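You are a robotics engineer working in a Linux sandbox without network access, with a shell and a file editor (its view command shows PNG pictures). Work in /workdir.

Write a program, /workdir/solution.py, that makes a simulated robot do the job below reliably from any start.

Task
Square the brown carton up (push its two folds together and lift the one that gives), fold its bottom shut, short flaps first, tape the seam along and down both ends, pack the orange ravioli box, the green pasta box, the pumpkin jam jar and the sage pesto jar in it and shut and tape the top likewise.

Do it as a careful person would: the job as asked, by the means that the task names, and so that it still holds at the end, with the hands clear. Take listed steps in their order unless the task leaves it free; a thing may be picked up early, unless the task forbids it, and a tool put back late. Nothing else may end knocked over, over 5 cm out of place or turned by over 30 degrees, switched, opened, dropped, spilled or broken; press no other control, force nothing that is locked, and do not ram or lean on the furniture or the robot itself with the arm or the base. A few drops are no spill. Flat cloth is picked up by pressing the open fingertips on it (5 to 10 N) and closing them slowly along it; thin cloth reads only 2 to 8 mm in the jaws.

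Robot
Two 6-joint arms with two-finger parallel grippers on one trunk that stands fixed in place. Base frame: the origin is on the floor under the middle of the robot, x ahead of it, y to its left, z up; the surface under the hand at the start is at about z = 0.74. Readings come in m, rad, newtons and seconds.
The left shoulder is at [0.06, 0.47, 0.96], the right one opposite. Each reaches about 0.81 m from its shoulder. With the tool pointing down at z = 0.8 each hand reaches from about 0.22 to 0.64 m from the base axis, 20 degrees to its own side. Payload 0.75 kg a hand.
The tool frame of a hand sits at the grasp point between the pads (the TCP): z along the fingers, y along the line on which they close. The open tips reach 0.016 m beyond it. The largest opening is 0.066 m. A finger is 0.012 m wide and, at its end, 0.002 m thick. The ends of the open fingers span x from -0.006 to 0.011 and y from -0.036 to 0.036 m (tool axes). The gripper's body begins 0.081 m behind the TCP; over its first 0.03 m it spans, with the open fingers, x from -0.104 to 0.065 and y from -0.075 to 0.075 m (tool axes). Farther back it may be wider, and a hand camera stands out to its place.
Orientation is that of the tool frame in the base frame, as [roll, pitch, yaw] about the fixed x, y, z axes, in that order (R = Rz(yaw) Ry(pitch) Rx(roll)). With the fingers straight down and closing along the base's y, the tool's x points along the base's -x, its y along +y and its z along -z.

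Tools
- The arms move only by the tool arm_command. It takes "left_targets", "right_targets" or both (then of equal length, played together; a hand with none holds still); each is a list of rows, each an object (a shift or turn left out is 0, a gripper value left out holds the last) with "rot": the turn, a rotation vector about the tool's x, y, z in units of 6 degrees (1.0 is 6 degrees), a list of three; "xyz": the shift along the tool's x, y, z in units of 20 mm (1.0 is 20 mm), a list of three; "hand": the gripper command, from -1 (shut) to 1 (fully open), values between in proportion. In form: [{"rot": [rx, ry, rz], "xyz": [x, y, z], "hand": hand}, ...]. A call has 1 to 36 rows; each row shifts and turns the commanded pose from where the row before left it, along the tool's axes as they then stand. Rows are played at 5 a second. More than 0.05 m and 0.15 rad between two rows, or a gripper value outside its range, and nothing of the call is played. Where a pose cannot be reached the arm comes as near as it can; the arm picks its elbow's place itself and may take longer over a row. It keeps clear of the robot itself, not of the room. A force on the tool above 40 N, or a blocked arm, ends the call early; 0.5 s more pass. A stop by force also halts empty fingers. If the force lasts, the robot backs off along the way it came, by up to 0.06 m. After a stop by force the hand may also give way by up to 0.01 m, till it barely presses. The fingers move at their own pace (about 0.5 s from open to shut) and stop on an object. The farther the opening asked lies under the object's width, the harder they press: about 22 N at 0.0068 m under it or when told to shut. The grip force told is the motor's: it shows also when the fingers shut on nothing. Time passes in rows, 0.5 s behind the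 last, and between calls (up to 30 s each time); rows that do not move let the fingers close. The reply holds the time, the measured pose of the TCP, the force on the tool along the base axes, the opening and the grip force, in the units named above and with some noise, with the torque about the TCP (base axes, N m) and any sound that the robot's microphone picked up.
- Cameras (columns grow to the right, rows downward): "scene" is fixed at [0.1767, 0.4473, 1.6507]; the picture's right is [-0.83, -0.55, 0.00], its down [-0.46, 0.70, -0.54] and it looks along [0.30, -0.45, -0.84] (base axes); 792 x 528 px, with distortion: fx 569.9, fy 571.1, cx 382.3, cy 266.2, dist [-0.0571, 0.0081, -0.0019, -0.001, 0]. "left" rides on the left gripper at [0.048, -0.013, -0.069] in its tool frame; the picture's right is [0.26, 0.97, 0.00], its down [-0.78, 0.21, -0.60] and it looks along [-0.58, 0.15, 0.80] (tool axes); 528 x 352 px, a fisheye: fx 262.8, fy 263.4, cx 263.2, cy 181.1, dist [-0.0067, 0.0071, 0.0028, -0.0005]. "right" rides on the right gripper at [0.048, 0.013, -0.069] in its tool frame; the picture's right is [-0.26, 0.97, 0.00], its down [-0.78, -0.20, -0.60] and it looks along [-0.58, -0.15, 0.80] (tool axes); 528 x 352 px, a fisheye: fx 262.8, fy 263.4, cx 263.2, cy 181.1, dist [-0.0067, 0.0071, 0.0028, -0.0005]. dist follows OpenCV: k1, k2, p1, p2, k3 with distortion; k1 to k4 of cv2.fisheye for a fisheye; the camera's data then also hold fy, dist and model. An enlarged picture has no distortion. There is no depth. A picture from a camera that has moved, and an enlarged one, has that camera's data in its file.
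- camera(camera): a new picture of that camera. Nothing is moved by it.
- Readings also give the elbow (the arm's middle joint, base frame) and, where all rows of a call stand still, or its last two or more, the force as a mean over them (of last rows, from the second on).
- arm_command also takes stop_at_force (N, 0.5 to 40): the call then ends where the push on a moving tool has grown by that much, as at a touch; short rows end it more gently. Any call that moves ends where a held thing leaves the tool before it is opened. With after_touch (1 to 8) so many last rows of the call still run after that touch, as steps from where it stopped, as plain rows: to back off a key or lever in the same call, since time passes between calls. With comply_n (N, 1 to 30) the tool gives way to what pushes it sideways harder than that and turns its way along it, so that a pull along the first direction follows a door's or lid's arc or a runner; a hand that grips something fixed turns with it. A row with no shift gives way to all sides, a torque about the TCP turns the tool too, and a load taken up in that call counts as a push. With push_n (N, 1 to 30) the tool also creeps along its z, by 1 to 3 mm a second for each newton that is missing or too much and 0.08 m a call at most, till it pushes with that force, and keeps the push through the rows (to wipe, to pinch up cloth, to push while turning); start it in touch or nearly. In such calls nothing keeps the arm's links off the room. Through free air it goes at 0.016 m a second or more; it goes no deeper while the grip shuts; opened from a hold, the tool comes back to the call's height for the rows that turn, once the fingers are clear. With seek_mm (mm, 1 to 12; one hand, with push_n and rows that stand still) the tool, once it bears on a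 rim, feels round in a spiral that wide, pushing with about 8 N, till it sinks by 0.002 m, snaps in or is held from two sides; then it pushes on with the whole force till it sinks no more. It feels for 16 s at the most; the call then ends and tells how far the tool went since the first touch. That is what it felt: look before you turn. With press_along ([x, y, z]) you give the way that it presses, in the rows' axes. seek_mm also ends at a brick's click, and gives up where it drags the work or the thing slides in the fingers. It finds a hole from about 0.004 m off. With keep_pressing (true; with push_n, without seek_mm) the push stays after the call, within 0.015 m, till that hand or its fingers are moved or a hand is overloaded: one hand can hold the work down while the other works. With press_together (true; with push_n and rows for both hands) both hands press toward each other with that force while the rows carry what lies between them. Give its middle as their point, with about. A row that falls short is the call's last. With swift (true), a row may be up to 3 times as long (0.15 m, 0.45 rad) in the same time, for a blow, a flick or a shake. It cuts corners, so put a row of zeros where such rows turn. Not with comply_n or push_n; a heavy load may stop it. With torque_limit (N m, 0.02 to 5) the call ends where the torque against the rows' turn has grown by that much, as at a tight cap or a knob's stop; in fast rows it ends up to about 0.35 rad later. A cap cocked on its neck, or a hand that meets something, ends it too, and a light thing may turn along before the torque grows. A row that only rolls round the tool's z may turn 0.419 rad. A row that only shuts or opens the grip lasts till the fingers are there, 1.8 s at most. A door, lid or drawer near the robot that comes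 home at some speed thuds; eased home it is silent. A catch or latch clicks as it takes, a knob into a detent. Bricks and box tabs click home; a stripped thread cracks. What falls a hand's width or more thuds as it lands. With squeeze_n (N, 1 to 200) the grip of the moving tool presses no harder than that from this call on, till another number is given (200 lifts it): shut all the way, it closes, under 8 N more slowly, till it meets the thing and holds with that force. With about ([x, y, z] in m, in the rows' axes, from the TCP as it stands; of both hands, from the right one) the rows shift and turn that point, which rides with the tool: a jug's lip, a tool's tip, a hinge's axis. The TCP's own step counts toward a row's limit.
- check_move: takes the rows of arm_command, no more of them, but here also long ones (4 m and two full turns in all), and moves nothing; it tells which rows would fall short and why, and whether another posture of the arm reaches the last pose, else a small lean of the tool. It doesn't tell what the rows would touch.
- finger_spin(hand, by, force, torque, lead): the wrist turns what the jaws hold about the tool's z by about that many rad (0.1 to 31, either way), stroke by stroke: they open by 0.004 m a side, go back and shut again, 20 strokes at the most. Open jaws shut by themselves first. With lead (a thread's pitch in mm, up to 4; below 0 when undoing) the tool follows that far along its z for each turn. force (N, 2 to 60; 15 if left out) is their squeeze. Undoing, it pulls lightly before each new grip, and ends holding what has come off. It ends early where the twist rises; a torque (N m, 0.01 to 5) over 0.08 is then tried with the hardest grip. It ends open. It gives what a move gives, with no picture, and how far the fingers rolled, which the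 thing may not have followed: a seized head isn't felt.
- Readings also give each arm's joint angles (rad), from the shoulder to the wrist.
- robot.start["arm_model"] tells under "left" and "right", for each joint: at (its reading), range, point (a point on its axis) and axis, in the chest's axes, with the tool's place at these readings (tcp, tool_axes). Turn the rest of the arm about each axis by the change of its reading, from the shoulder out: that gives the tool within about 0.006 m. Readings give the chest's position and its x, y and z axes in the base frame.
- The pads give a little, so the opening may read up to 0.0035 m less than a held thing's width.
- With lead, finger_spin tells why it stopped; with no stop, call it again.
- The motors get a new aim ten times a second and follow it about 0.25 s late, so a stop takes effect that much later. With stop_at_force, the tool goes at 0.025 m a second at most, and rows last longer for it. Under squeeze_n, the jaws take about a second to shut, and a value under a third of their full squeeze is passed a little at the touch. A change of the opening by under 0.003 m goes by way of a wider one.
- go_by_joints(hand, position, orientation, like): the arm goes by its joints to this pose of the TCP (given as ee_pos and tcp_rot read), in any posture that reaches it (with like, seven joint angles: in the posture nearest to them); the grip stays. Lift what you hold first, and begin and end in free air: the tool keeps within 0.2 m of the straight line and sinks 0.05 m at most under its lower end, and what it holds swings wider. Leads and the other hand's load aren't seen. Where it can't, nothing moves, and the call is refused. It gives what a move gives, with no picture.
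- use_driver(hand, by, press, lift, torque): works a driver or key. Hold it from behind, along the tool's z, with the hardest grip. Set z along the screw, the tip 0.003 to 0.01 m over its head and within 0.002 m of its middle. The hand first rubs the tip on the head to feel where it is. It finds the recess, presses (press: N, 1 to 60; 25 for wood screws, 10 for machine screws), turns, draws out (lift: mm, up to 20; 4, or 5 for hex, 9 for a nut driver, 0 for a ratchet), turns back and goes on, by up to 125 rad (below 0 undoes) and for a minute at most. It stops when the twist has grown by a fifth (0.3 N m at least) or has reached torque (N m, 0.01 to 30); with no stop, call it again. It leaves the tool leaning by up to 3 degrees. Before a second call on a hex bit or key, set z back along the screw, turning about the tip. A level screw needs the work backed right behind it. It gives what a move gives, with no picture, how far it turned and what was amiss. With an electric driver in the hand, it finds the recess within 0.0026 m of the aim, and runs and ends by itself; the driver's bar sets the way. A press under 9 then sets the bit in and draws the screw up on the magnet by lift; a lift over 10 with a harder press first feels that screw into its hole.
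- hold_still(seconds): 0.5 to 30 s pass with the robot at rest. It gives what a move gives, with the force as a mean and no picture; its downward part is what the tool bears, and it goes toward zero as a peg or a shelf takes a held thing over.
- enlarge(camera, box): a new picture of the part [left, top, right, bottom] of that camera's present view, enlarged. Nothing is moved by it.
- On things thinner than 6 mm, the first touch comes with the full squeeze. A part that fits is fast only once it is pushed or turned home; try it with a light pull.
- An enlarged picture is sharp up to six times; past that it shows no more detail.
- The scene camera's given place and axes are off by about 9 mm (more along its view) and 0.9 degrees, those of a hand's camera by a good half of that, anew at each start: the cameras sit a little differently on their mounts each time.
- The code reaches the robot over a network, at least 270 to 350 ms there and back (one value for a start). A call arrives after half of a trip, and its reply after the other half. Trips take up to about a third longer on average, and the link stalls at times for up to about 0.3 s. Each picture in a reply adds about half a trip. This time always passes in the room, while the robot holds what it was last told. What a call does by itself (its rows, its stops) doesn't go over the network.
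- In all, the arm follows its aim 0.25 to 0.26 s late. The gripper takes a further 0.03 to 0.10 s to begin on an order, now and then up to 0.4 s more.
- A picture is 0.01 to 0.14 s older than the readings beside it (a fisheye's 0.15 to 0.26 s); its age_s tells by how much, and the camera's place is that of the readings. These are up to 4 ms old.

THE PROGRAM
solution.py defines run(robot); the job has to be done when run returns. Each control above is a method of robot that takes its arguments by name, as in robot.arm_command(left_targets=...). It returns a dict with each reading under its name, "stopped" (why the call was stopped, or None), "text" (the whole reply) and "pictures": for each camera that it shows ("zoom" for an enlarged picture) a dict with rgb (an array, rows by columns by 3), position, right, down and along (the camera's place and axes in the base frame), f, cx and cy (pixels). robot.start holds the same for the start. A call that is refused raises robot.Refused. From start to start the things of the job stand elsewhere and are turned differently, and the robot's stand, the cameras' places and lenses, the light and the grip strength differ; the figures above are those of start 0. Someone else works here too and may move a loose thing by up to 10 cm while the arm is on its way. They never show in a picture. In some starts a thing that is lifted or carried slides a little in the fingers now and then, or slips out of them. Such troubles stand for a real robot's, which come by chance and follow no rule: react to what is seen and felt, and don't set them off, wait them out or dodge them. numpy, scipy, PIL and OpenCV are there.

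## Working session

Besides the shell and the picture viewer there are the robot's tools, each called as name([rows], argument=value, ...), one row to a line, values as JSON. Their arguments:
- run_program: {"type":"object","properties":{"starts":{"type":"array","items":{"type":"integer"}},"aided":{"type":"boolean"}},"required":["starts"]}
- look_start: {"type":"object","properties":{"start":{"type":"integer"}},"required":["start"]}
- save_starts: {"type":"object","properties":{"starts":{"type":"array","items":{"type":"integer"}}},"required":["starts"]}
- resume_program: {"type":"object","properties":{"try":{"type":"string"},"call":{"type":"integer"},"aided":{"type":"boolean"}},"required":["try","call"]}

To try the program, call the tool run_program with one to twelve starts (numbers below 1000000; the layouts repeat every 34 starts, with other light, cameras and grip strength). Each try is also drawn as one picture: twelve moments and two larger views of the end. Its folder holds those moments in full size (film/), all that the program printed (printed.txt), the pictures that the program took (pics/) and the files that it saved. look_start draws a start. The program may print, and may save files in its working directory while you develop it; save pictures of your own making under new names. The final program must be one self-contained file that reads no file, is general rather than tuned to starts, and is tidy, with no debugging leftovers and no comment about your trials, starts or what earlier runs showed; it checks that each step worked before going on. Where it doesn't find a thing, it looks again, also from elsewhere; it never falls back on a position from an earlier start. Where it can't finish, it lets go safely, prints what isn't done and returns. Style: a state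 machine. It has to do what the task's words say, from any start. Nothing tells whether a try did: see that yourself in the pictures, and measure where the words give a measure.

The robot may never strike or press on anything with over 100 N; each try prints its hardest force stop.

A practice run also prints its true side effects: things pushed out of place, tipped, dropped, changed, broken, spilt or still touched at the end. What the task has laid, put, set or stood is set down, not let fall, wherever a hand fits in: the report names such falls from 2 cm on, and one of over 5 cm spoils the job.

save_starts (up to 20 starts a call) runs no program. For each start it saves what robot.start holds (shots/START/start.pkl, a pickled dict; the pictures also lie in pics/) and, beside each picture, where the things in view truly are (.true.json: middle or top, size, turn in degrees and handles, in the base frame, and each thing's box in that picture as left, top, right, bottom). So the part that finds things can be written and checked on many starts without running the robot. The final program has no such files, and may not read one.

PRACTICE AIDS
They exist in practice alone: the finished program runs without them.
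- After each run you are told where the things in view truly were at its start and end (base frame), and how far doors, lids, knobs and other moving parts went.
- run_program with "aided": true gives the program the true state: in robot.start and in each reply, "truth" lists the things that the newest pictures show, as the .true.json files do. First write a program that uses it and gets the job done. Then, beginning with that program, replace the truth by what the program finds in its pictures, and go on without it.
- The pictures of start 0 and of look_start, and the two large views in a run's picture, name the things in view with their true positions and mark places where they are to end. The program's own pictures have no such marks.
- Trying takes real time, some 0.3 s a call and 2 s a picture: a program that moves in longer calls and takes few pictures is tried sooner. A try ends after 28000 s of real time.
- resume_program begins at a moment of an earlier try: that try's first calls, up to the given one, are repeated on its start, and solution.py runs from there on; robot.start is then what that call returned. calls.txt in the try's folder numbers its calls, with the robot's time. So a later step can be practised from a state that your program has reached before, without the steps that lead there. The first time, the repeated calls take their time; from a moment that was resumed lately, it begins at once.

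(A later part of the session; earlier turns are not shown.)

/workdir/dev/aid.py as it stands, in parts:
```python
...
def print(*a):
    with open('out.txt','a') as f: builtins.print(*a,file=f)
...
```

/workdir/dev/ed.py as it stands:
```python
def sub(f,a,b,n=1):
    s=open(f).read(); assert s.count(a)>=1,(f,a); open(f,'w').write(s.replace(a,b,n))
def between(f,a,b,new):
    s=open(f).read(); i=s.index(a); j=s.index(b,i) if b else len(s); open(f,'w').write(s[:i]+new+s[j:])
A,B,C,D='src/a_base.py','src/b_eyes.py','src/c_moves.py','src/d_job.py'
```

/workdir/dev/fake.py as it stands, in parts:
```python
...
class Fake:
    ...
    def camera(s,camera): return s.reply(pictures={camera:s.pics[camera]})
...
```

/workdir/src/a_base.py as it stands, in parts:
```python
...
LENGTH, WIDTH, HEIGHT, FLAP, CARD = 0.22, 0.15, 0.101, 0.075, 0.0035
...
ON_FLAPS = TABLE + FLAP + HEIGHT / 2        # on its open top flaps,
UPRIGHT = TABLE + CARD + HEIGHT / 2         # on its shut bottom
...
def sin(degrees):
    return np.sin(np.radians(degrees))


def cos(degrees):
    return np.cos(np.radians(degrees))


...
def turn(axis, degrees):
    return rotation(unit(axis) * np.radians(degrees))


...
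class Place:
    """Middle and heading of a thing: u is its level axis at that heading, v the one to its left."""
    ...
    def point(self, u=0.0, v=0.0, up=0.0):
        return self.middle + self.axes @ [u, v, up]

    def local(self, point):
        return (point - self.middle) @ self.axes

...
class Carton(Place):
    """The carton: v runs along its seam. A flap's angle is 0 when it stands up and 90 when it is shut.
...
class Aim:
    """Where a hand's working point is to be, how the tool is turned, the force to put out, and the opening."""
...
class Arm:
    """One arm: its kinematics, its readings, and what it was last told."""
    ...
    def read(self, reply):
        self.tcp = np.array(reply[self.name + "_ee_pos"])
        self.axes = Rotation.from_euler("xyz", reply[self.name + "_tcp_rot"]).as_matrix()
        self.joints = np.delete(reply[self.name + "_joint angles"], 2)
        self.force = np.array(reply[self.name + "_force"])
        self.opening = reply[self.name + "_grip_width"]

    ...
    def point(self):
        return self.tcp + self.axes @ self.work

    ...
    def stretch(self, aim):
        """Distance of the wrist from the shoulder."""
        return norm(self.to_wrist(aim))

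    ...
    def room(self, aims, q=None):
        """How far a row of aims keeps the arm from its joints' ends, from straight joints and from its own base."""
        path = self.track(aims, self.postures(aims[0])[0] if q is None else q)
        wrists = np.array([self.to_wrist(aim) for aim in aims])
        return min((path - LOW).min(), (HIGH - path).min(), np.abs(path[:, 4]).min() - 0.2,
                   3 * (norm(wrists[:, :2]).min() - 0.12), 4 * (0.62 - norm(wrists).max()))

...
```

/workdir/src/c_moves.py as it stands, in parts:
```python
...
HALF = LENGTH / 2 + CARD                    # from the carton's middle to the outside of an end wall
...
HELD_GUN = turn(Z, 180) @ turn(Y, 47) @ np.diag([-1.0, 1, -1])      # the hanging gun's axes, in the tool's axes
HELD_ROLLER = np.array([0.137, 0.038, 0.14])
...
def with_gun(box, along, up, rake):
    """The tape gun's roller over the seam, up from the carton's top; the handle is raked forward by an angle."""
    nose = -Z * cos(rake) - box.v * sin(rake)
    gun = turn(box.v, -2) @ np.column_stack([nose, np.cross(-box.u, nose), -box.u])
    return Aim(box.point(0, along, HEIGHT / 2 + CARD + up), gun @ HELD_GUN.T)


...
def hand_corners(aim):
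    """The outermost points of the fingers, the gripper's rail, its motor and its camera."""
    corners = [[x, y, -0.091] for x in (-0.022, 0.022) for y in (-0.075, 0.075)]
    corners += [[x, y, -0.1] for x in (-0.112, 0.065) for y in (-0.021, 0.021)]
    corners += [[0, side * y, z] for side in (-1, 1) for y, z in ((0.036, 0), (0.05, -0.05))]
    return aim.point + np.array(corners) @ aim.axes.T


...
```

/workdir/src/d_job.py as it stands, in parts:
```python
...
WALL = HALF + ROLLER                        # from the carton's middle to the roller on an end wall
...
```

View /workdir/tmp/a.png

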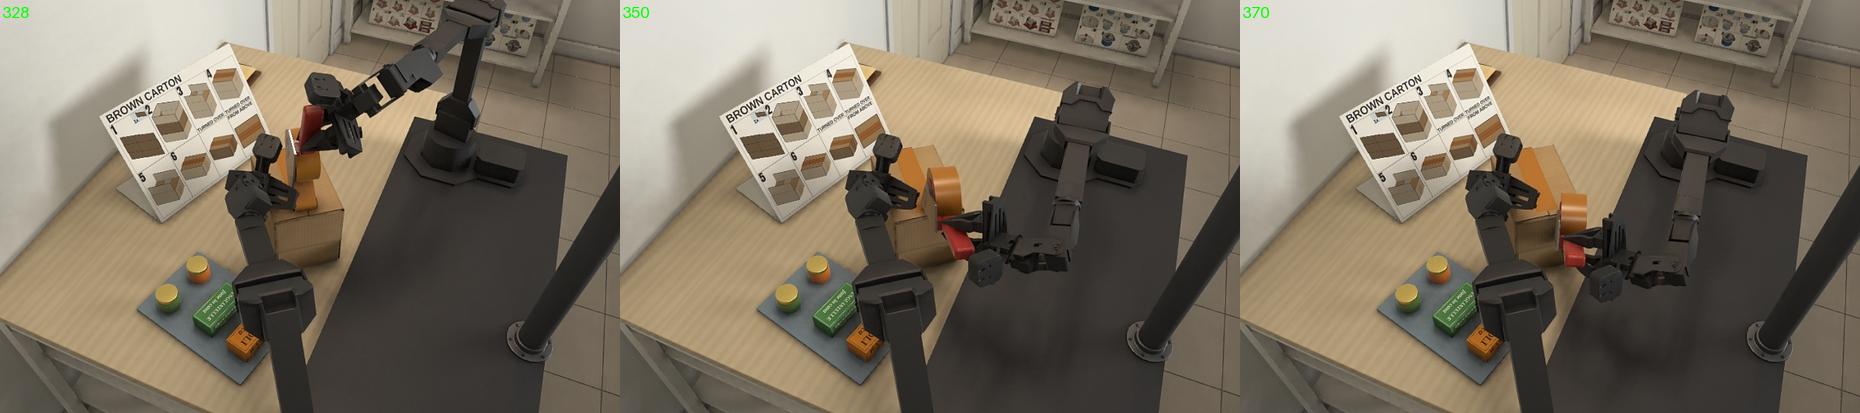

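```bash
cd /workdir && cat dev/lib.py && cat > tmp/p.py <<'EOF'
exec(open('dev/ed.py').read())
between(C,'def with_gun','def on_gun','''def with_gun(box, along, up, rake, sag=0.0):
    """The tape gun's roller over the seam, up from the carton's top; the handle is raked forward by an angle.

    The gun can swivel in the jaws to one side, so it is leant to the other, where its handle lies on the camera.
    The hand is turned further by the angle by which the gun sags in the jaws.
    """
    nose = -Z * cos(rake) - box.v * sin(rake)
    lean = np.interp(along, [-HALF, -0.1, 0.1, HALF], [0, 2, 6, 10])
    axes = np.column_stack([nose, np.cross(-box.u, nose), -box.u]) @ turn(Y, lean) @ HELD_GUN.T
    turned = turn(box.u, sag) @ axes
    return Aim(box.point(0, along, HEIGHT / 2 + CARD + up) + (turned - axes) @ HELD_ROLLER, turned)


''')
EOF
python3 tmp/p.py; cat > tmp/q.py <<'EOF'
exec(open('/workdir/dev/lib.py').read())
r=Arm('right'); r.work=HELD_ROLLER
b=Carton(Place([0.355,-0.15,0],45),ON_FLAPS)
for rk,sg in((60,0),(68,0),(60,8)):
    a=with_gun(b,WALL,0,rk,sg); g=a.axes@HELD_GUN; print(rk,sg,'nose',(g[:,0]@b.axes).round(2),'tcp',b.local(a.point-a.axes@HELD_ROLLER).round(3))
for st in(ON_FLAPS,UPRIGHT):
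  print('stance',st)
  for x,y in((0.355,-0.15),(0.375,-0.17),(0.395,-0.17),(0.41,-0.2),(0.34,-0.13),(0.37,-0.13),(0.345,-0.18)):
    s=f'{x} {y} '
    for yaw in(34,40,46,52,58):
        b=Carton(Place([x,y,0],yaw),st)
        far=[with_gun(b,WALL+0.035,u,66,-5) for u in(0,-0.05)]
        near=[with_gun(b,a,u,k) for a,u,k in((-WALL-0.04,0.08,0),(-WALL-0.03,0.02,-55),(-WALL-0.03,-0.04,-55),(-WALL,-0.04,-55),(-WALL,0,-55),(-WALL,0,-10),(-0.1,0.02,18),(0,0,18),(0.1,0.02,18))]+far
        low=min(hand_corners(Aim(a.point-a.axes@HELD_ROLLER,a.axes))[:,2].min() for a in far)
        s+=f'| {yaw}: {max(r.stretch(a) for a in far)*1000:.0f} n{max(r.stretch(a) for a in near[:5])*1000:.0f} r{r.room(near):.2f} z{low*1000:.0f} '
    print(s)
EOF
python3 tmp/q.py
```

```text
# the program's own definitions, for offline studies
import numpy as np,sys,glob,pickle,json,os
np.set_printoptions(precision=3,suppress=True,linewidth=200)
for _f in ['a_base','b_look','b_eyes','c_moves','d_job']:
    if os.path.exists(f'/workdir/src/{_f}.py'): exec(compile(open(f'/workdir/src/{_f}.py').read(),f'/workdir/src/{_f}.py','exec'))
def mm(p): return (np.array(p)*1000).round().astype(int)
60 0 nose [ 0.17 -0.85 -0.49] tcp [-0.029  0.274  0.184]
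68 0 nose [ 0.17 -0.91 -0.37] tcp [-0.029  0.291  0.162]
60 8 nose [ 0.17 -0.78 -0.61] tcp [-0.029  0.274  0.184]
stance 0.8654999999999999
0.355 -0.15 | 34: 596 n491 r0.10 z924 | 40: 559 n522 r0.24 z924 | 46: 521 n560 r0.24 z924 | 52: 482 n596 r0.10 z924 | 58: 442 n631 r-0.04 z924 
0.375 -0.17 | 34: 573 n507 r0.19 z924 | 40: 536 n545 r0.30 z924 | 46: 497 n582 r0.15 z924 | 52: 458 n618 r0.01 z924 | 58: 417 n652 r-0.13 z924 
0.395 -0.17 | 34: 570 n526 r0.20 z924 | 40: 532 n564 r0.22 z924 | 46: 492 n601 r0.08 z924 | 52: 452 n637 r-0.07 z924 | 58: 410 n671 r-0.20 z924 
0.41 -0.2 | 34: 540 n549 r0.29 z924 | 40: 501 n586 r0.14 z924 | 46: 461 n622 r-0.01 z924 | 52: 420 n656 r-0.14 z924 | 58: 378 n689 r-0.27 z924 
0.34 -0.13 | 34: 618 n486 r0.01 z924 | 40: 582 n504 r0.15 z924 | 46: 544 n542 r0.30 z924 | 52: 506 n580 r0.16 z924 | 58: 466 n616 r0.02 z924 
0.37 -0.13 | 34: 613 n504 r0.03 z924 | 40: 575 n532 r0.18 z924 | 46: 536 n571 r0.20 z924 | 52: 496 n609 r0.05 z924 | 58: 455 n645 r-0.10 z924 
0.345 -0.18 | 34: 569 n483 r0.21 z924 | 40: 533 n520 r0.35 z924 | 46: 497 n556 r0.26 z924 | 52: 459 n590 r0.12 z924 | 58: 420 n624 r-0.01 z924 
stance 0.7939999999999999
0.355 -0.15 | 34: 586 n467 r0.13 z853 | 40: 549 n507 r0.27 z853 | 46: 511 n545 r0.30 z853 | 52: 471 n583 r0.15 z853 | 58: 430 n618 r0.01 z853 
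0.375 -0.17 | 34: 563 n492 r0.21 z853 | 40: 525 n531 r0.35 z853 | 46: 486 n569 r0.21 z853 | 52: 445 n605 r0.06 z853 | 58: 404 n640 r-0.08 z853 
0.395 -0.17 | 34: 561 n511 r0.22 z853 | 40: 522 n550 r0.28 z853 | 46: 481 n588 r0.13 z853 | 52: 439 n625 r-0.02 z853 | 58: 396 n659 r-0.16 z853 
0.41 -0.2 | 34: 529 n534 r0.34 z853 | 40: 490 n572 r0.19 z853 | 46: 449 n609 r0.04 z853 | 52: 407 n644 r-0.10 z853 | 58: 363 n677 r-0.23 z853 
0.34 -0.13 | 34: 609 n447 r0.04 z853 | 40: 572 n488 r0.17 z853 | 46: 534 n528 r0.32 z853 | 52: 495 n566 r0.22 z853 | 58: 454 n603 r0.07 z853 
0.37 -0.13 | 34: 604 n476 r0.07 z853 | 40: 566 n517 r0.20 z853 | 46: 526 n557 r0.25 z853 | 52: 485 n596 r0.10 z853 | 58: 442 n633 r-0.05 z853 
0.345 -0.18 | 34: 559 n467 r0.23 z853 | 40: 523 n505 r0.36 z853 | 46: 486 n542 r0.31 z853 | 52: 447 n577 r0.17 z853 | 58: 407 n611 r0.04 z853 
```

```bash
cd /workdir && wc -l src/*.py dev/*.py && cat src/a_base.py
```

```text
   472 src/a_base.py
    13 src/b_look.py
   180 src/c_moves.py
   656 src/d_job.py
    89 dev/aid.py
    15 dev/e1.py
     7 dev/e10.py
    34 dev/e11.py
     8 dev/e12.py
    15 dev/e13.py
    24 dev/e14.py
     4 dev/e15.py
    19 dev/e16.py
    13 dev/e17.py
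     9 dev/e18.py
     8 dev/e19.py
    15 dev/e2.py
    10 dev/e20.py
    17 dev/e21.py
    15 dev/e3.py
    11 dev/e4.py
    15 dev/e5.py
    10 dev/e6.py
    20 dev/e7.py
    40 dev/e8.py
    22 dev/e9.py
     5 dev/ed.py
    27 dev/erect.py
    52 dev/fake.py
    24 dev/fake_eyes.py
    53 dev/flap.py
    23 dev/gun.py
    10 dev/gunlog.py
    25 dev/gunpose.py
    23 dev/lay.py
     6 dev/lib.py
   196 dev/lib0.py
    11 dev/log.py
    11 dev/mont.py
    14 dev/ortho.py
    15 dev/pics.py
    15 dev/rake.py
    31 dev/reachflip.py
    21 dev/reachflip2.py
    13 dev/reachgun.py
    13 dev/reachtape.py
    17 dev/relay.py
    11 dev/spot.py
    49 dev/truth_eyes.py
    22 dev/x1.py
    14 dev/x2.py
    44 dev/x3.py
  2486 total
"""Erect a flat carton, tape its bottom, pack four goods into it and tape its top.

The file has four parts: geometry, the arms, the eyes, and the job's state machine.
Lengths are in metres and forces in newtons; joint angles are in radians, all others in degrees.
"""
import cv2
import numpy as np
from scipy.optimize import least_squares
from scipy.spatial.transform import Rotation

# ------------------------------------------------------------------------------------ geometry

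X, Y, Z = np.eye(3)
NONE = np.zeros(3)
TABLE = 0.74
BOARD = 0.008                               # the gift board's thickness

LENGTH, WIDTH, HEIGHT, FLAP, CARD = 0.22, 0.15, 0.101, 0.075, 0.0035
LYING = TABLE + WIDTH / 2 + CARD            # height of the carton's middle: on a long wall,
ON_FLAPS = TABLE + FLAP + HEIGHT / 2        # on its open top flaps,
UPRIGHT = TABLE + CARD + HEIGHT / 2         # on its shut bottom


class Trouble(Exception):
    """A step did not work."""


def sin(degrees):
    return np.sin(np.radians(degrees))


def cos(degrees):
    return np.cos(np.radians(degrees))


def norm(vector):
    return np.linalg.norm(vector, axis=-1)


def unit(vector):
    return np.asarray(vector, float) / norm(vector)


def level(vector):
    return np.array([vector[0], vector[1], 0.0])


def at_height(point, z):
    return np.array([point[0], point[1], z])


def heading(vector):
    return np.degrees(np.arctan2(vector[1], vector[0]))


def wrap(angle, period=360):
    return (angle + period / 2) % period - period / 2


def mix(a, b, s):
    return a + (b - a) * s


def ramp(s, begin, end):
    """0 up to begin, 1 from end on, linear between."""
    return float(np.clip((s - begin) / (end - begin), 0, 1))


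def rotation(vector):
    return cv2.Rodrigues(np.asarray(vector, float))[0]


def turn(axis, degrees):
    return rotation(unit(axis) * np.radians(degrees))


def turn_between(a, b):
    """Rotation vector, in the axes a, that takes them to the axes b."""
    return Rotation.from_matrix(a.T @ b).as_rotvec()


def tool_axes(along, camera_side):
    along = unit(along)
    x = unit(camera_side - along * (along @ camera_side))
    return np.column_stack([x, np.cross(along, x), along])


def leaning(side, degrees):
    """Tool axes with the wrist leant from upright toward side, the camera under it."""
    return tool_axes(-Z * cos(degrees) - side * sin(degrees), side * cos(degrees) - Z * sin(degrees))


class Place:
    """Middle and heading of a thing: u is its level axis at that heading, v the one to its left."""

    def __init__(self, middle, yaw):
        self.middle = np.array(middle, float)
        self.yaw = float(yaw)
        self.axes = turn(Z, yaw)
        self.u, self.v = self.axes[:, 0], self.axes[:, 1]

    def point(self, u=0.0, v=0.0, up=0.0):
        return self.middle + self.axes @ [u, v, up]

    def local(self, point):
        return (point - self.middle) @ self.axes

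    def toward(self, other, s):
        return Place(mix(self.middle, other.middle, s), mix(self.yaw, other.yaw, s))

    def near(self, other, distance, degrees):
        return norm(level(self.middle - other.middle)) < distance and abs(self.yaw - other.yaw) < degrees


class Carton(Place):
    """The carton: v runs along its seam. A flap's angle is 0 when it stands up and 90 when it is shut.

    Its stance is the height of its middle: LYING, ON_FLAPS or UPRIGHT. Its corner is 2 when it is flat and 90 when it
    is square. The flaps are the upper ones, in the order near, far, left, right.
    """

    def __init__(self, place, stance, corner=90.0, flaps=(0, 0, 0, 0)):
        super().__init__(at_height(place.middle, stance), place.yaw)
        self.stance, self.corner, self.flaps = stance, corner, np.array(flaps, float)

    def at(self, place):
        return Carton(place, self.stance, self.corner, self.flaps)

    def long_wall(self, side):
        """The middle of the far (1) or the near (-1) wall."""
        return Place(self.point(side * WIDTH / 2 * sin(self.corner), -side * WIDTH / 2 * cos(self.corner)), self.yaw)

    def toward(self, other, s):
        return Carton(super().toward(other, s), self.stance, mix(self.corner, other.corner, s), self.flaps)


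class Good(Place):
    """A thing to be packed, of a size along its own axes."""

    def __init__(self, name, middle, yaw):
        super().__init__(middle, yaw)
        self.name, self.round = name, "jar" in name
        self.size = np.array([0.05, 0.05, 0.048] if self.round else [0.11, 0.052, 0.04])


# ---------------------------------------------------------------------------------------- arms

TIP = np.array([0, 0, 0.016])               # the fingertips, in the tool's axes
OPEN = 0.066
WRIST = 0.1997                              # from the wrist to the TCP
FOREARM = 0.3
LONGEST = 0.58                              # from the shoulder to the wrist, short of a straight arm
LEAST_BEND = 0.16
UPPER_ARM = np.array([0.06, 0, 0.3])
LOW = np.array([-3.054, -1.815, 0.035, -3.054, -1.8326, -3.054])
HIGH = np.array([3.054, 1.2217, 3.107, 3.054, 2.199, 3.054])
STIFFNESS = np.array([170, 265, 227, 75, 37, 15.0])                 # N m for each radian of lag
FRICTION = np.array([0.003, 0.015, 0.008, 0.003, 0.005, 0.005])     # lag of a moving joint
FLANGE = turn(Y, -90) @ np.diag([-1.0, 1, -1])
FAST, EASY, SLOW = 0.04, 0.018, 0.007       # paces: the way made in one row


class Aim:
    """Where a hand's working point is to be, how the tool is turned, the force to put out, and the opening."""

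    def __init__(self, point, axes, force=NONE, opening=None):
        self.point, self.axes, self.force = np.array(point, float), axes, np.array(force, float)
        self.opening = opening

    def moved(self, shift, force=NONE):
        return Aim(self.point + shift, self.axes, force, self.opening)

    def opened(self, opening):
        return Aim(self.point, self.axes, self.force, opening)

    def toward(self, other, s):
        axes = self.axes @ rotation(turn_between(self.axes, other.axes) * s)
        return Aim(mix(self.point, other.point, s), axes, mix(self.force, other.force, s), other.opening)


class Arm:
    """One arm: its kinematics, its readings, and what it was last told."""

    def __init__(self, name):
        self.name = name
        self.side = 1 if name == "left" else -1
        self.shoulder = np.array([0.06, 0.47 * self.side, 0.96])
        self.work = TIP                     # the point that aims refer to, in the tool's axes
        self.sag = np.zeros(6)              # lag of the joints that is not friction
        self.drag = np.zeros(6)             # the way each joint last moved, -1 to 1

    def read(self, reply):
        self.tcp = np.array(reply[self.name + "_ee_pos"])
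        self.axes = Rotation.from_euler("xyz", reply[self.name + "_tcp_rot"]).as_matrix()
        self.joints = np.delete(reply[self.name + "_joint angles"], 2)
        self.force = np.array(reply[self.name + "_force"])
        self.opening = reply[self.name + "_grip_width"]

    @property
    def point(self):
        return self.tcp + self.axes @ self.work

    def restart(self):
        """Take the measured pose as the commanded one, as the robot does after a stop."""
        self.sent = (self.tcp, self.axes)
        self.planned = self.joints
        self.aim = Aim(self.point, self.axes)

    def work_at(self, point):
        self.aim = self.aim.moved(self.aim.axes @ (point - self.work), self.aim.force)
        self.work = point

    def chain(self, q):
        """TCP, tool axes, elbow, wrist and the six joint axes at the joint angles q."""
        base = rotation(-self.side * q[0] * Z)
        elbow = self.shoulder + base @ rotation(q[1] * Y) @ UPPER_ARM
        fore = base @ rotation((q[1] + q[2] - np.pi / 2) * Y)
        wrist = elbow + FOREARM * fore[:, 0]
        rolled = fore @ rotation(-self.side * q[3] * X)
        axes = rolled @ rotation(q[4] * Y) @ rotation(-self.side * q[5] * X) @ FLANGE
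        hinges = [-self.side * Z, base[:, 1], base[:, 1], -self.side * fore[:, 0], rolled[:, 1],
                  -self.side * axes[:, 2]]
        return wrist + WRIST * axes[:, 2], axes, elbow, wrist, hinges

    def aim_at(self, q):
        tcp, axes = self.chain(q)[:2]
        return Aim(tcp + axes @ self.work, axes)

    def to_wrist(self, aim):
        return aim.point - aim.axes @ (self.work + WRIST * Z) - self.shoulder

    def stretch(self, aim):
        """Distance of the wrist from the shoulder."""
        return norm(self.to_wrist(aim))

    def forearm(self, aim):
        """The first three joints' angles for an aim, and the forearm's axes."""
        wrist = self.to_wrist(aim)
        upper = norm(UPPER_ARM)
        span = min(norm(wrist), upper + FOREARM - 0.006)
        azimuth = np.arctan2(wrist[1], wrist[0])
        rise = np.arctan2(wrist[2], norm(wrist[:2]))
        up = rise + np.arccos((upper ** 2 + span ** 2 - FOREARM ** 2) / (2 * upper * span))
        shoulder = np.pi / 2 - up - np.arctan2(UPPER_ARM[0], UPPER_ARM[2])
        pitch = np.arctan2(upper * np.sin(up) - span * np.sin(rise), span * np.cos(rise) - upper * np.cos(up))
        return ([-self.side * azimuth, shoulder, pitch - shoulder + np.pi / 2],
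                rotation(azimuth * Z) @ rotation(pitch * Y))

    def eased(self, aim):
        """The aim with the hand leant just so far that neither the elbow nor the wrist is straight."""
        for _ in range(40):
            wrist, fore = self.to_wrist(aim), self.forearm(aim)[1]
            hand = aim.axes[:, 2] @ fore
            if norm(wrist) > LONGEST:
                hinge = np.cross(aim.point - self.shoulder, wrist)
            elif norm(hand[1:]) < LEAST_BEND:
                hinge = np.copysign(1, hand[1]) * fore[:, 2]
            else:
                break
            aim = Aim(aim.point, turn(hinge, 1) @ aim.axes, aim.force, aim.opening)
        return aim

    def postures(self, aim):
        """The joint angles for an aim, with the wrist bent either way."""
        aim = self.eased(aim)
        joints, fore = self.forearm(aim)
        hand = fore.T @ aim.axes @ FLANGE.T
        twist, roll = np.arctan2(hand[1, 0], -hand[2, 0]), np.arctan2(hand[0, 1], hand[0, 2])
        bend = np.arccos(np.clip(hand[0, 0], -1, 1))
        return [np.array([*joints, -self.side * wrap(twist + flip, 2 * np.pi), sign * bend,
                          -self.side * wrap(roll + flip, 2 * np.pi)]) for flip, sign in ((0, 1), (np.pi, -1))]

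    def solve(self, aim, near):
        both = [near + wrap(q - near, 2 * np.pi) for q in self.postures(aim)]
        return min(both, key=lambda q: np.abs(q - near).sum())

    def track(self, aims, q):
        """Joint angles along a row of aims, beginning near q."""
        path = []
        for aim in aims:
            q = self.solve(aim, q)
            path.append(q)

    def room(self, aims, q=None):
        """How far a row of aims keeps the arm from its joints' ends, from straight joints and from its own base."""
        path = self.track(aims, self.postures(aims[0])[0] if q is None else q)
        wrists = np.array([self.to_wrist(aim) for aim in aims])
        return min((path - LOW).min(), (HIGH - path).min(), np.abs(path[:, 4]).min() - 0.2,
                   3 * (norm(wrists[:, :2]).min() - 0.12), 4 * (0.62 - norm(wrists).max()))

    def entry(self, aims):
        """The posture at the first aim from which the others can be followed, the usual one if it will do."""
        usual, flipped = self.postures(aims[0])
        return flipped if min(self.room(aims, flipped), 0.05) > self.room(aims, usual) + 0.1 else usual

    def jacobian(self, q):
        """How the working point shifts and the tool turns with each joint."""
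        tcp, axes, elbow, wrist, hinges = self.chain(q)
        levers = tcp + axes @ self.work - np.array([self.shoulder, self.shoulder, elbow, wrist, wrist, wrist])
        return np.hstack([np.cross(hinges, levers), hinges]).T

    def row(self, q, aim):
        """The next row toward the joint angles q, led by the arm's lag and by the force of the aim."""
        self.drag = np.clip(self.drag + (q - self.planned) / 0.004, -1, 1)
        self.planned, self.aim = q, aim
        led = q + self.sag + FRICTION * self.drag + aim.force @ self.jacobian(q)[:3] / STIFFNESS
        tcp, axes = self.chain(np.clip(led, LOW + 0.01, HIGH - 0.01))[:2]
        shift, spin = self.sent[1].T @ (tcp - self.sent[0]), turn_between(self.sent[1], axes)
        share = 1 / max(1, norm(shift) / 0.049, norm(spin) / 0.148)
        self.sent = (self.sent[0] + self.sent[1] @ shift * share, self.sent[1] @ rotation(spin * share))
        row = {"xyz": (shift * share / 0.02).tolist(), "rot": (np.degrees(spin * share) / 6).tolist()}
        if aim.opening is not None:
            row["hand"] = float(np.clip(2 * aim.opening / OPEN - 1, -1, 1))
        return row

    def adopt_wrist(self):
        """Near a straight wrist the robot may bend it the other way than planned."""
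        if abs(self.joints[3] - self.planned[3]) > np.pi / 2:
            self.planned = self.solve(self.aim, self.joints)
            self.sag[3:] = 0

    def learn(self, gain):
        """Lead the joints further by what the arm fell short of its plan, but not along the force it puts out."""
        goal, weights = self.aim_at(self.planned), np.array([1, 1, 1, 0.2, 0.2, 0.2])
        push = self.aim.force / max(norm(self.aim.force), 1)
        short = goal.point - self.point
        miss = weights * np.concatenate([short - push * (push @ short), self.axes @ turn_between(self.axes, goal.axes)])
        slope = weights[:, None] * self.jacobian(self.planned)
        step = np.linalg.solve(slope.T @ slope + 0.02 ** 2 * np.eye(6), slope.T @ miss)
        self.sag = np.clip(self.sag + gain * step, -0.1, 0.1)


class Rig:
    """Both arms, moved along paths. Where a pair is taken it is (left, right), None for a hand at rest."""

    def __init__(self, robot):
        self.robot = robot
        self.arms = self.left, self.right = Arm("left"), Arm("right")
        self.sounds = ""
        for arm in self.arms:
            arm.read(robot.start)
            arm.restart()

    def call(self, control, **arguments):
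        reply = getattr(self.robot, control)(**arguments)
        if "left_ee_pos" in reply:
            for arm in self.arms:
                arm.read(reply)
        self.sounds += "".join(line for line in reply["text"].splitlines() if line.startswith("heard"))
        return reply

    def wait(self, seconds):
        parts = int(np.ceil(seconds / 30))
        for _ in range(parts):
            self.call("hold_still", seconds=max(0.5, seconds / parts))

    @staticmethod
    def smoothed(paths):
        """The paths with rows added where a joint would turn too fast."""
        joints = {arm: np.array([arm.planned] + [q for q, _ in path]) for arm, path in paths.items()}
        largest = np.max([np.abs(np.diff(q, axis=0)).max(axis=1) for q in joints.values()], axis=0)
        parts = np.maximum(1, np.ceil(largest / 0.17)).astype(int)
        return {arm: [(mix(q[k], q[k + 1], (part + 1) / count), paths[arm][k][1])
                      for k, count in enumerate(parts) for part in range(count)] for arm, q in joints.items()}

    def play(self, paths, learn=0.0, **options):
        """Play rows of (joint angles, aim) for the arms in paths; False if the robot stopped early."""
        paths = self.smoothed(paths)
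        for first in range(0, max(map(len, paths.values())), 36):
            targets = {arm.name + "_targets": [arm.row(*step) for step in path[first:first + 36]]
                       for arm, path in paths.items()}
            reply = self.call("arm_command", **targets, **options)
            if reply["stopped"] or "out of reach" in reply["text"]:
                for arm in paths:
                    arm.restart()
                return False
        for arm in paths:
            arm.adopt_wrist()
            arm.learn(learn)
        return True

    @staticmethod
    def timing(path, pace):
        """The values of s at which to take rows from path(s), a pair of aims for s from 0 to 1."""
        marks = np.linspace(0, 1, 25)
        pairs = [path(s) for s in marks]
        costs = [max(max(norm(b.point - a.point) + norm(b.force - a.force) * 0.0012,
                         norm(turn_between(a.axes, b.axes)) * max(0.2, pace / 0.13))
                     for a, b in zip(*two) if a) for two in zip(pairs, pairs[1:])]
        spent = np.concatenate([[0], np.cumsum(costs) + 1e-9 * marks[1:]])
        return np.interp(np.linspace(0, spent[-1], max(2, int(np.ceil(spent[-1] / pace))) + 1)[1:], spent, marks)

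    def follow(self, path, pace=EASY, **options):
        """Move along path(s), a pair of aims for s from 0 to 1."""
        pairs = [path(s) for s in self.timing(path, pace)]
        return self.play({arm: list(zip(arm.track(aims, arm.planned), aims))
                          for arm, aims in zip(self.arms, zip(*pairs)) if aims[0]}, **options)

    def insist(self, path, parts, pace=EASY, learn=0.7, **options):
        """Follow a path in parts, leading the arms further after each by what a load held them back."""
        return all(self.follow(lambda s: path((part + s) / parts), pace, learn=learn, **options)
                   for part in range(parts))

    def go(self, *pairs, pace=EASY, **options):
        """Move in straight lines through pairs of aims."""
        stops = [[arm.aim if aim else None for arm, aim in zip(self.arms, pairs[0])], *pairs]

        def path(s):
            leg = min(int(s * len(pairs)), len(pairs) - 1)
            return [a and a.toward(b, s * len(pairs) - leg) for a, b in zip(stops[leg], stops[leg + 1])]
        return self.follow(path, pace, **options)

    def travel(self, *pairs, **options):
        """Move through free air. A stop may be a false reading, a second one is not."""
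        if not (self.go(*pairs, **options) or self.go(pairs[-1], **{**options, "pace": SLOW})):
            raise Trouble("something is in a hand's way")

    def reach(self, *pairs, within=0.003, **options):
        """Move through free air, and make up for what is missing at the end."""
        self.travel(*pairs, learn=1.0, **options)
        for _ in range(2):
            if any(aim and norm(arm.point - aim.point) > within for arm, aim in zip(self.arms, pairs[-1])):
                self.travel(pairs[-1], learn=0.7)

    def bear(self, pair, force, depth=0.024):
        """Lower the hands from a pair of aims till each reads an upward force; False if one finds nothing."""
        pair = [aim and aim.moved(NONE, aim.force + Z * (5.5 - force)) for aim in pair]
        for _ in np.arange(0, depth, 0.003):
            self.go(pair, pace=SLOW)
            pair = [aim.moved(-0.003 * Z, aim.force) if aim and arm.force[2] < force else None
                    for arm, aim in zip(self.arms, pair)]
            if not any(pair):
                return True
        return False

    def swing(self, postures, openings=(None, None)):
        """Move through free air by the joints, to a pair of postures."""
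        for arm, q in zip(self.arms, postures):
            if q is not None and q[4] * arm.planned[4] < 0:
                self.flip_wrist(arm, q)
        moves = [(arm, arm.planned, q, opening) for arm, q, opening in zip(self.arms, postures, openings)
                 if q is not None]
        marks = self.timing(lambda s: [arm.aim_at(mix(begin, end, s)) for arm, begin, end, _ in moves], FAST)
        return self.play({arm: [(q, arm.aim_at(q).opened(opening)) for q in mix(begin, end, marks[:, None])]
                          for arm, begin, end, opening in moves}, learn=1.0)

    def flip_wrist(self, arm, q):
        tcp, axes = arm.chain(q)[:2]
        self.call("go_by_joints", hand=arm.name, position=tcp.tolist(), like=np.insert(q, 2, 0).tolist(),
                  orientation=Rotation.from_matrix(axes).as_euler("xyz").tolist())
        arm.restart()
        arm.sent = (tcp, axes)

    def only(self, arm, aim):
        return [aim if other is arm else None for other in self.arms]

    def enter(self, *pairs):
        """Swing to the first of some pairs of aims, in postures from which the others can be followed."""
        postures = [arm.entry(aims) if aims[0] else None for arm, aims in zip(self.arms, zip(*pairs))]
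        if not any(self.swing(postures, [aim and aim.opening for aim in pairs[0]]) for _ in range(2)):
            raise Trouble("something is in an arm's way")

    def grip(self, arm, opening, rows=4, **options):
        return self.play({arm: [(arm.planned, arm.aim.opened(opening))] * rows}, **options)

    def rise(self, z, arms=None):
        """Lift the hands straight up till their working points are no lower than z."""
        pair = [arm.aim.moved(Z * (z - arm.aim.point[2])) if arm in (arms or self.arms) and arm.aim.point[2] < z - 0.005
                else None for arm in self.arms]
        if any(pair):
            self.travel(pair, pace=FAST, learn=1.0)
```

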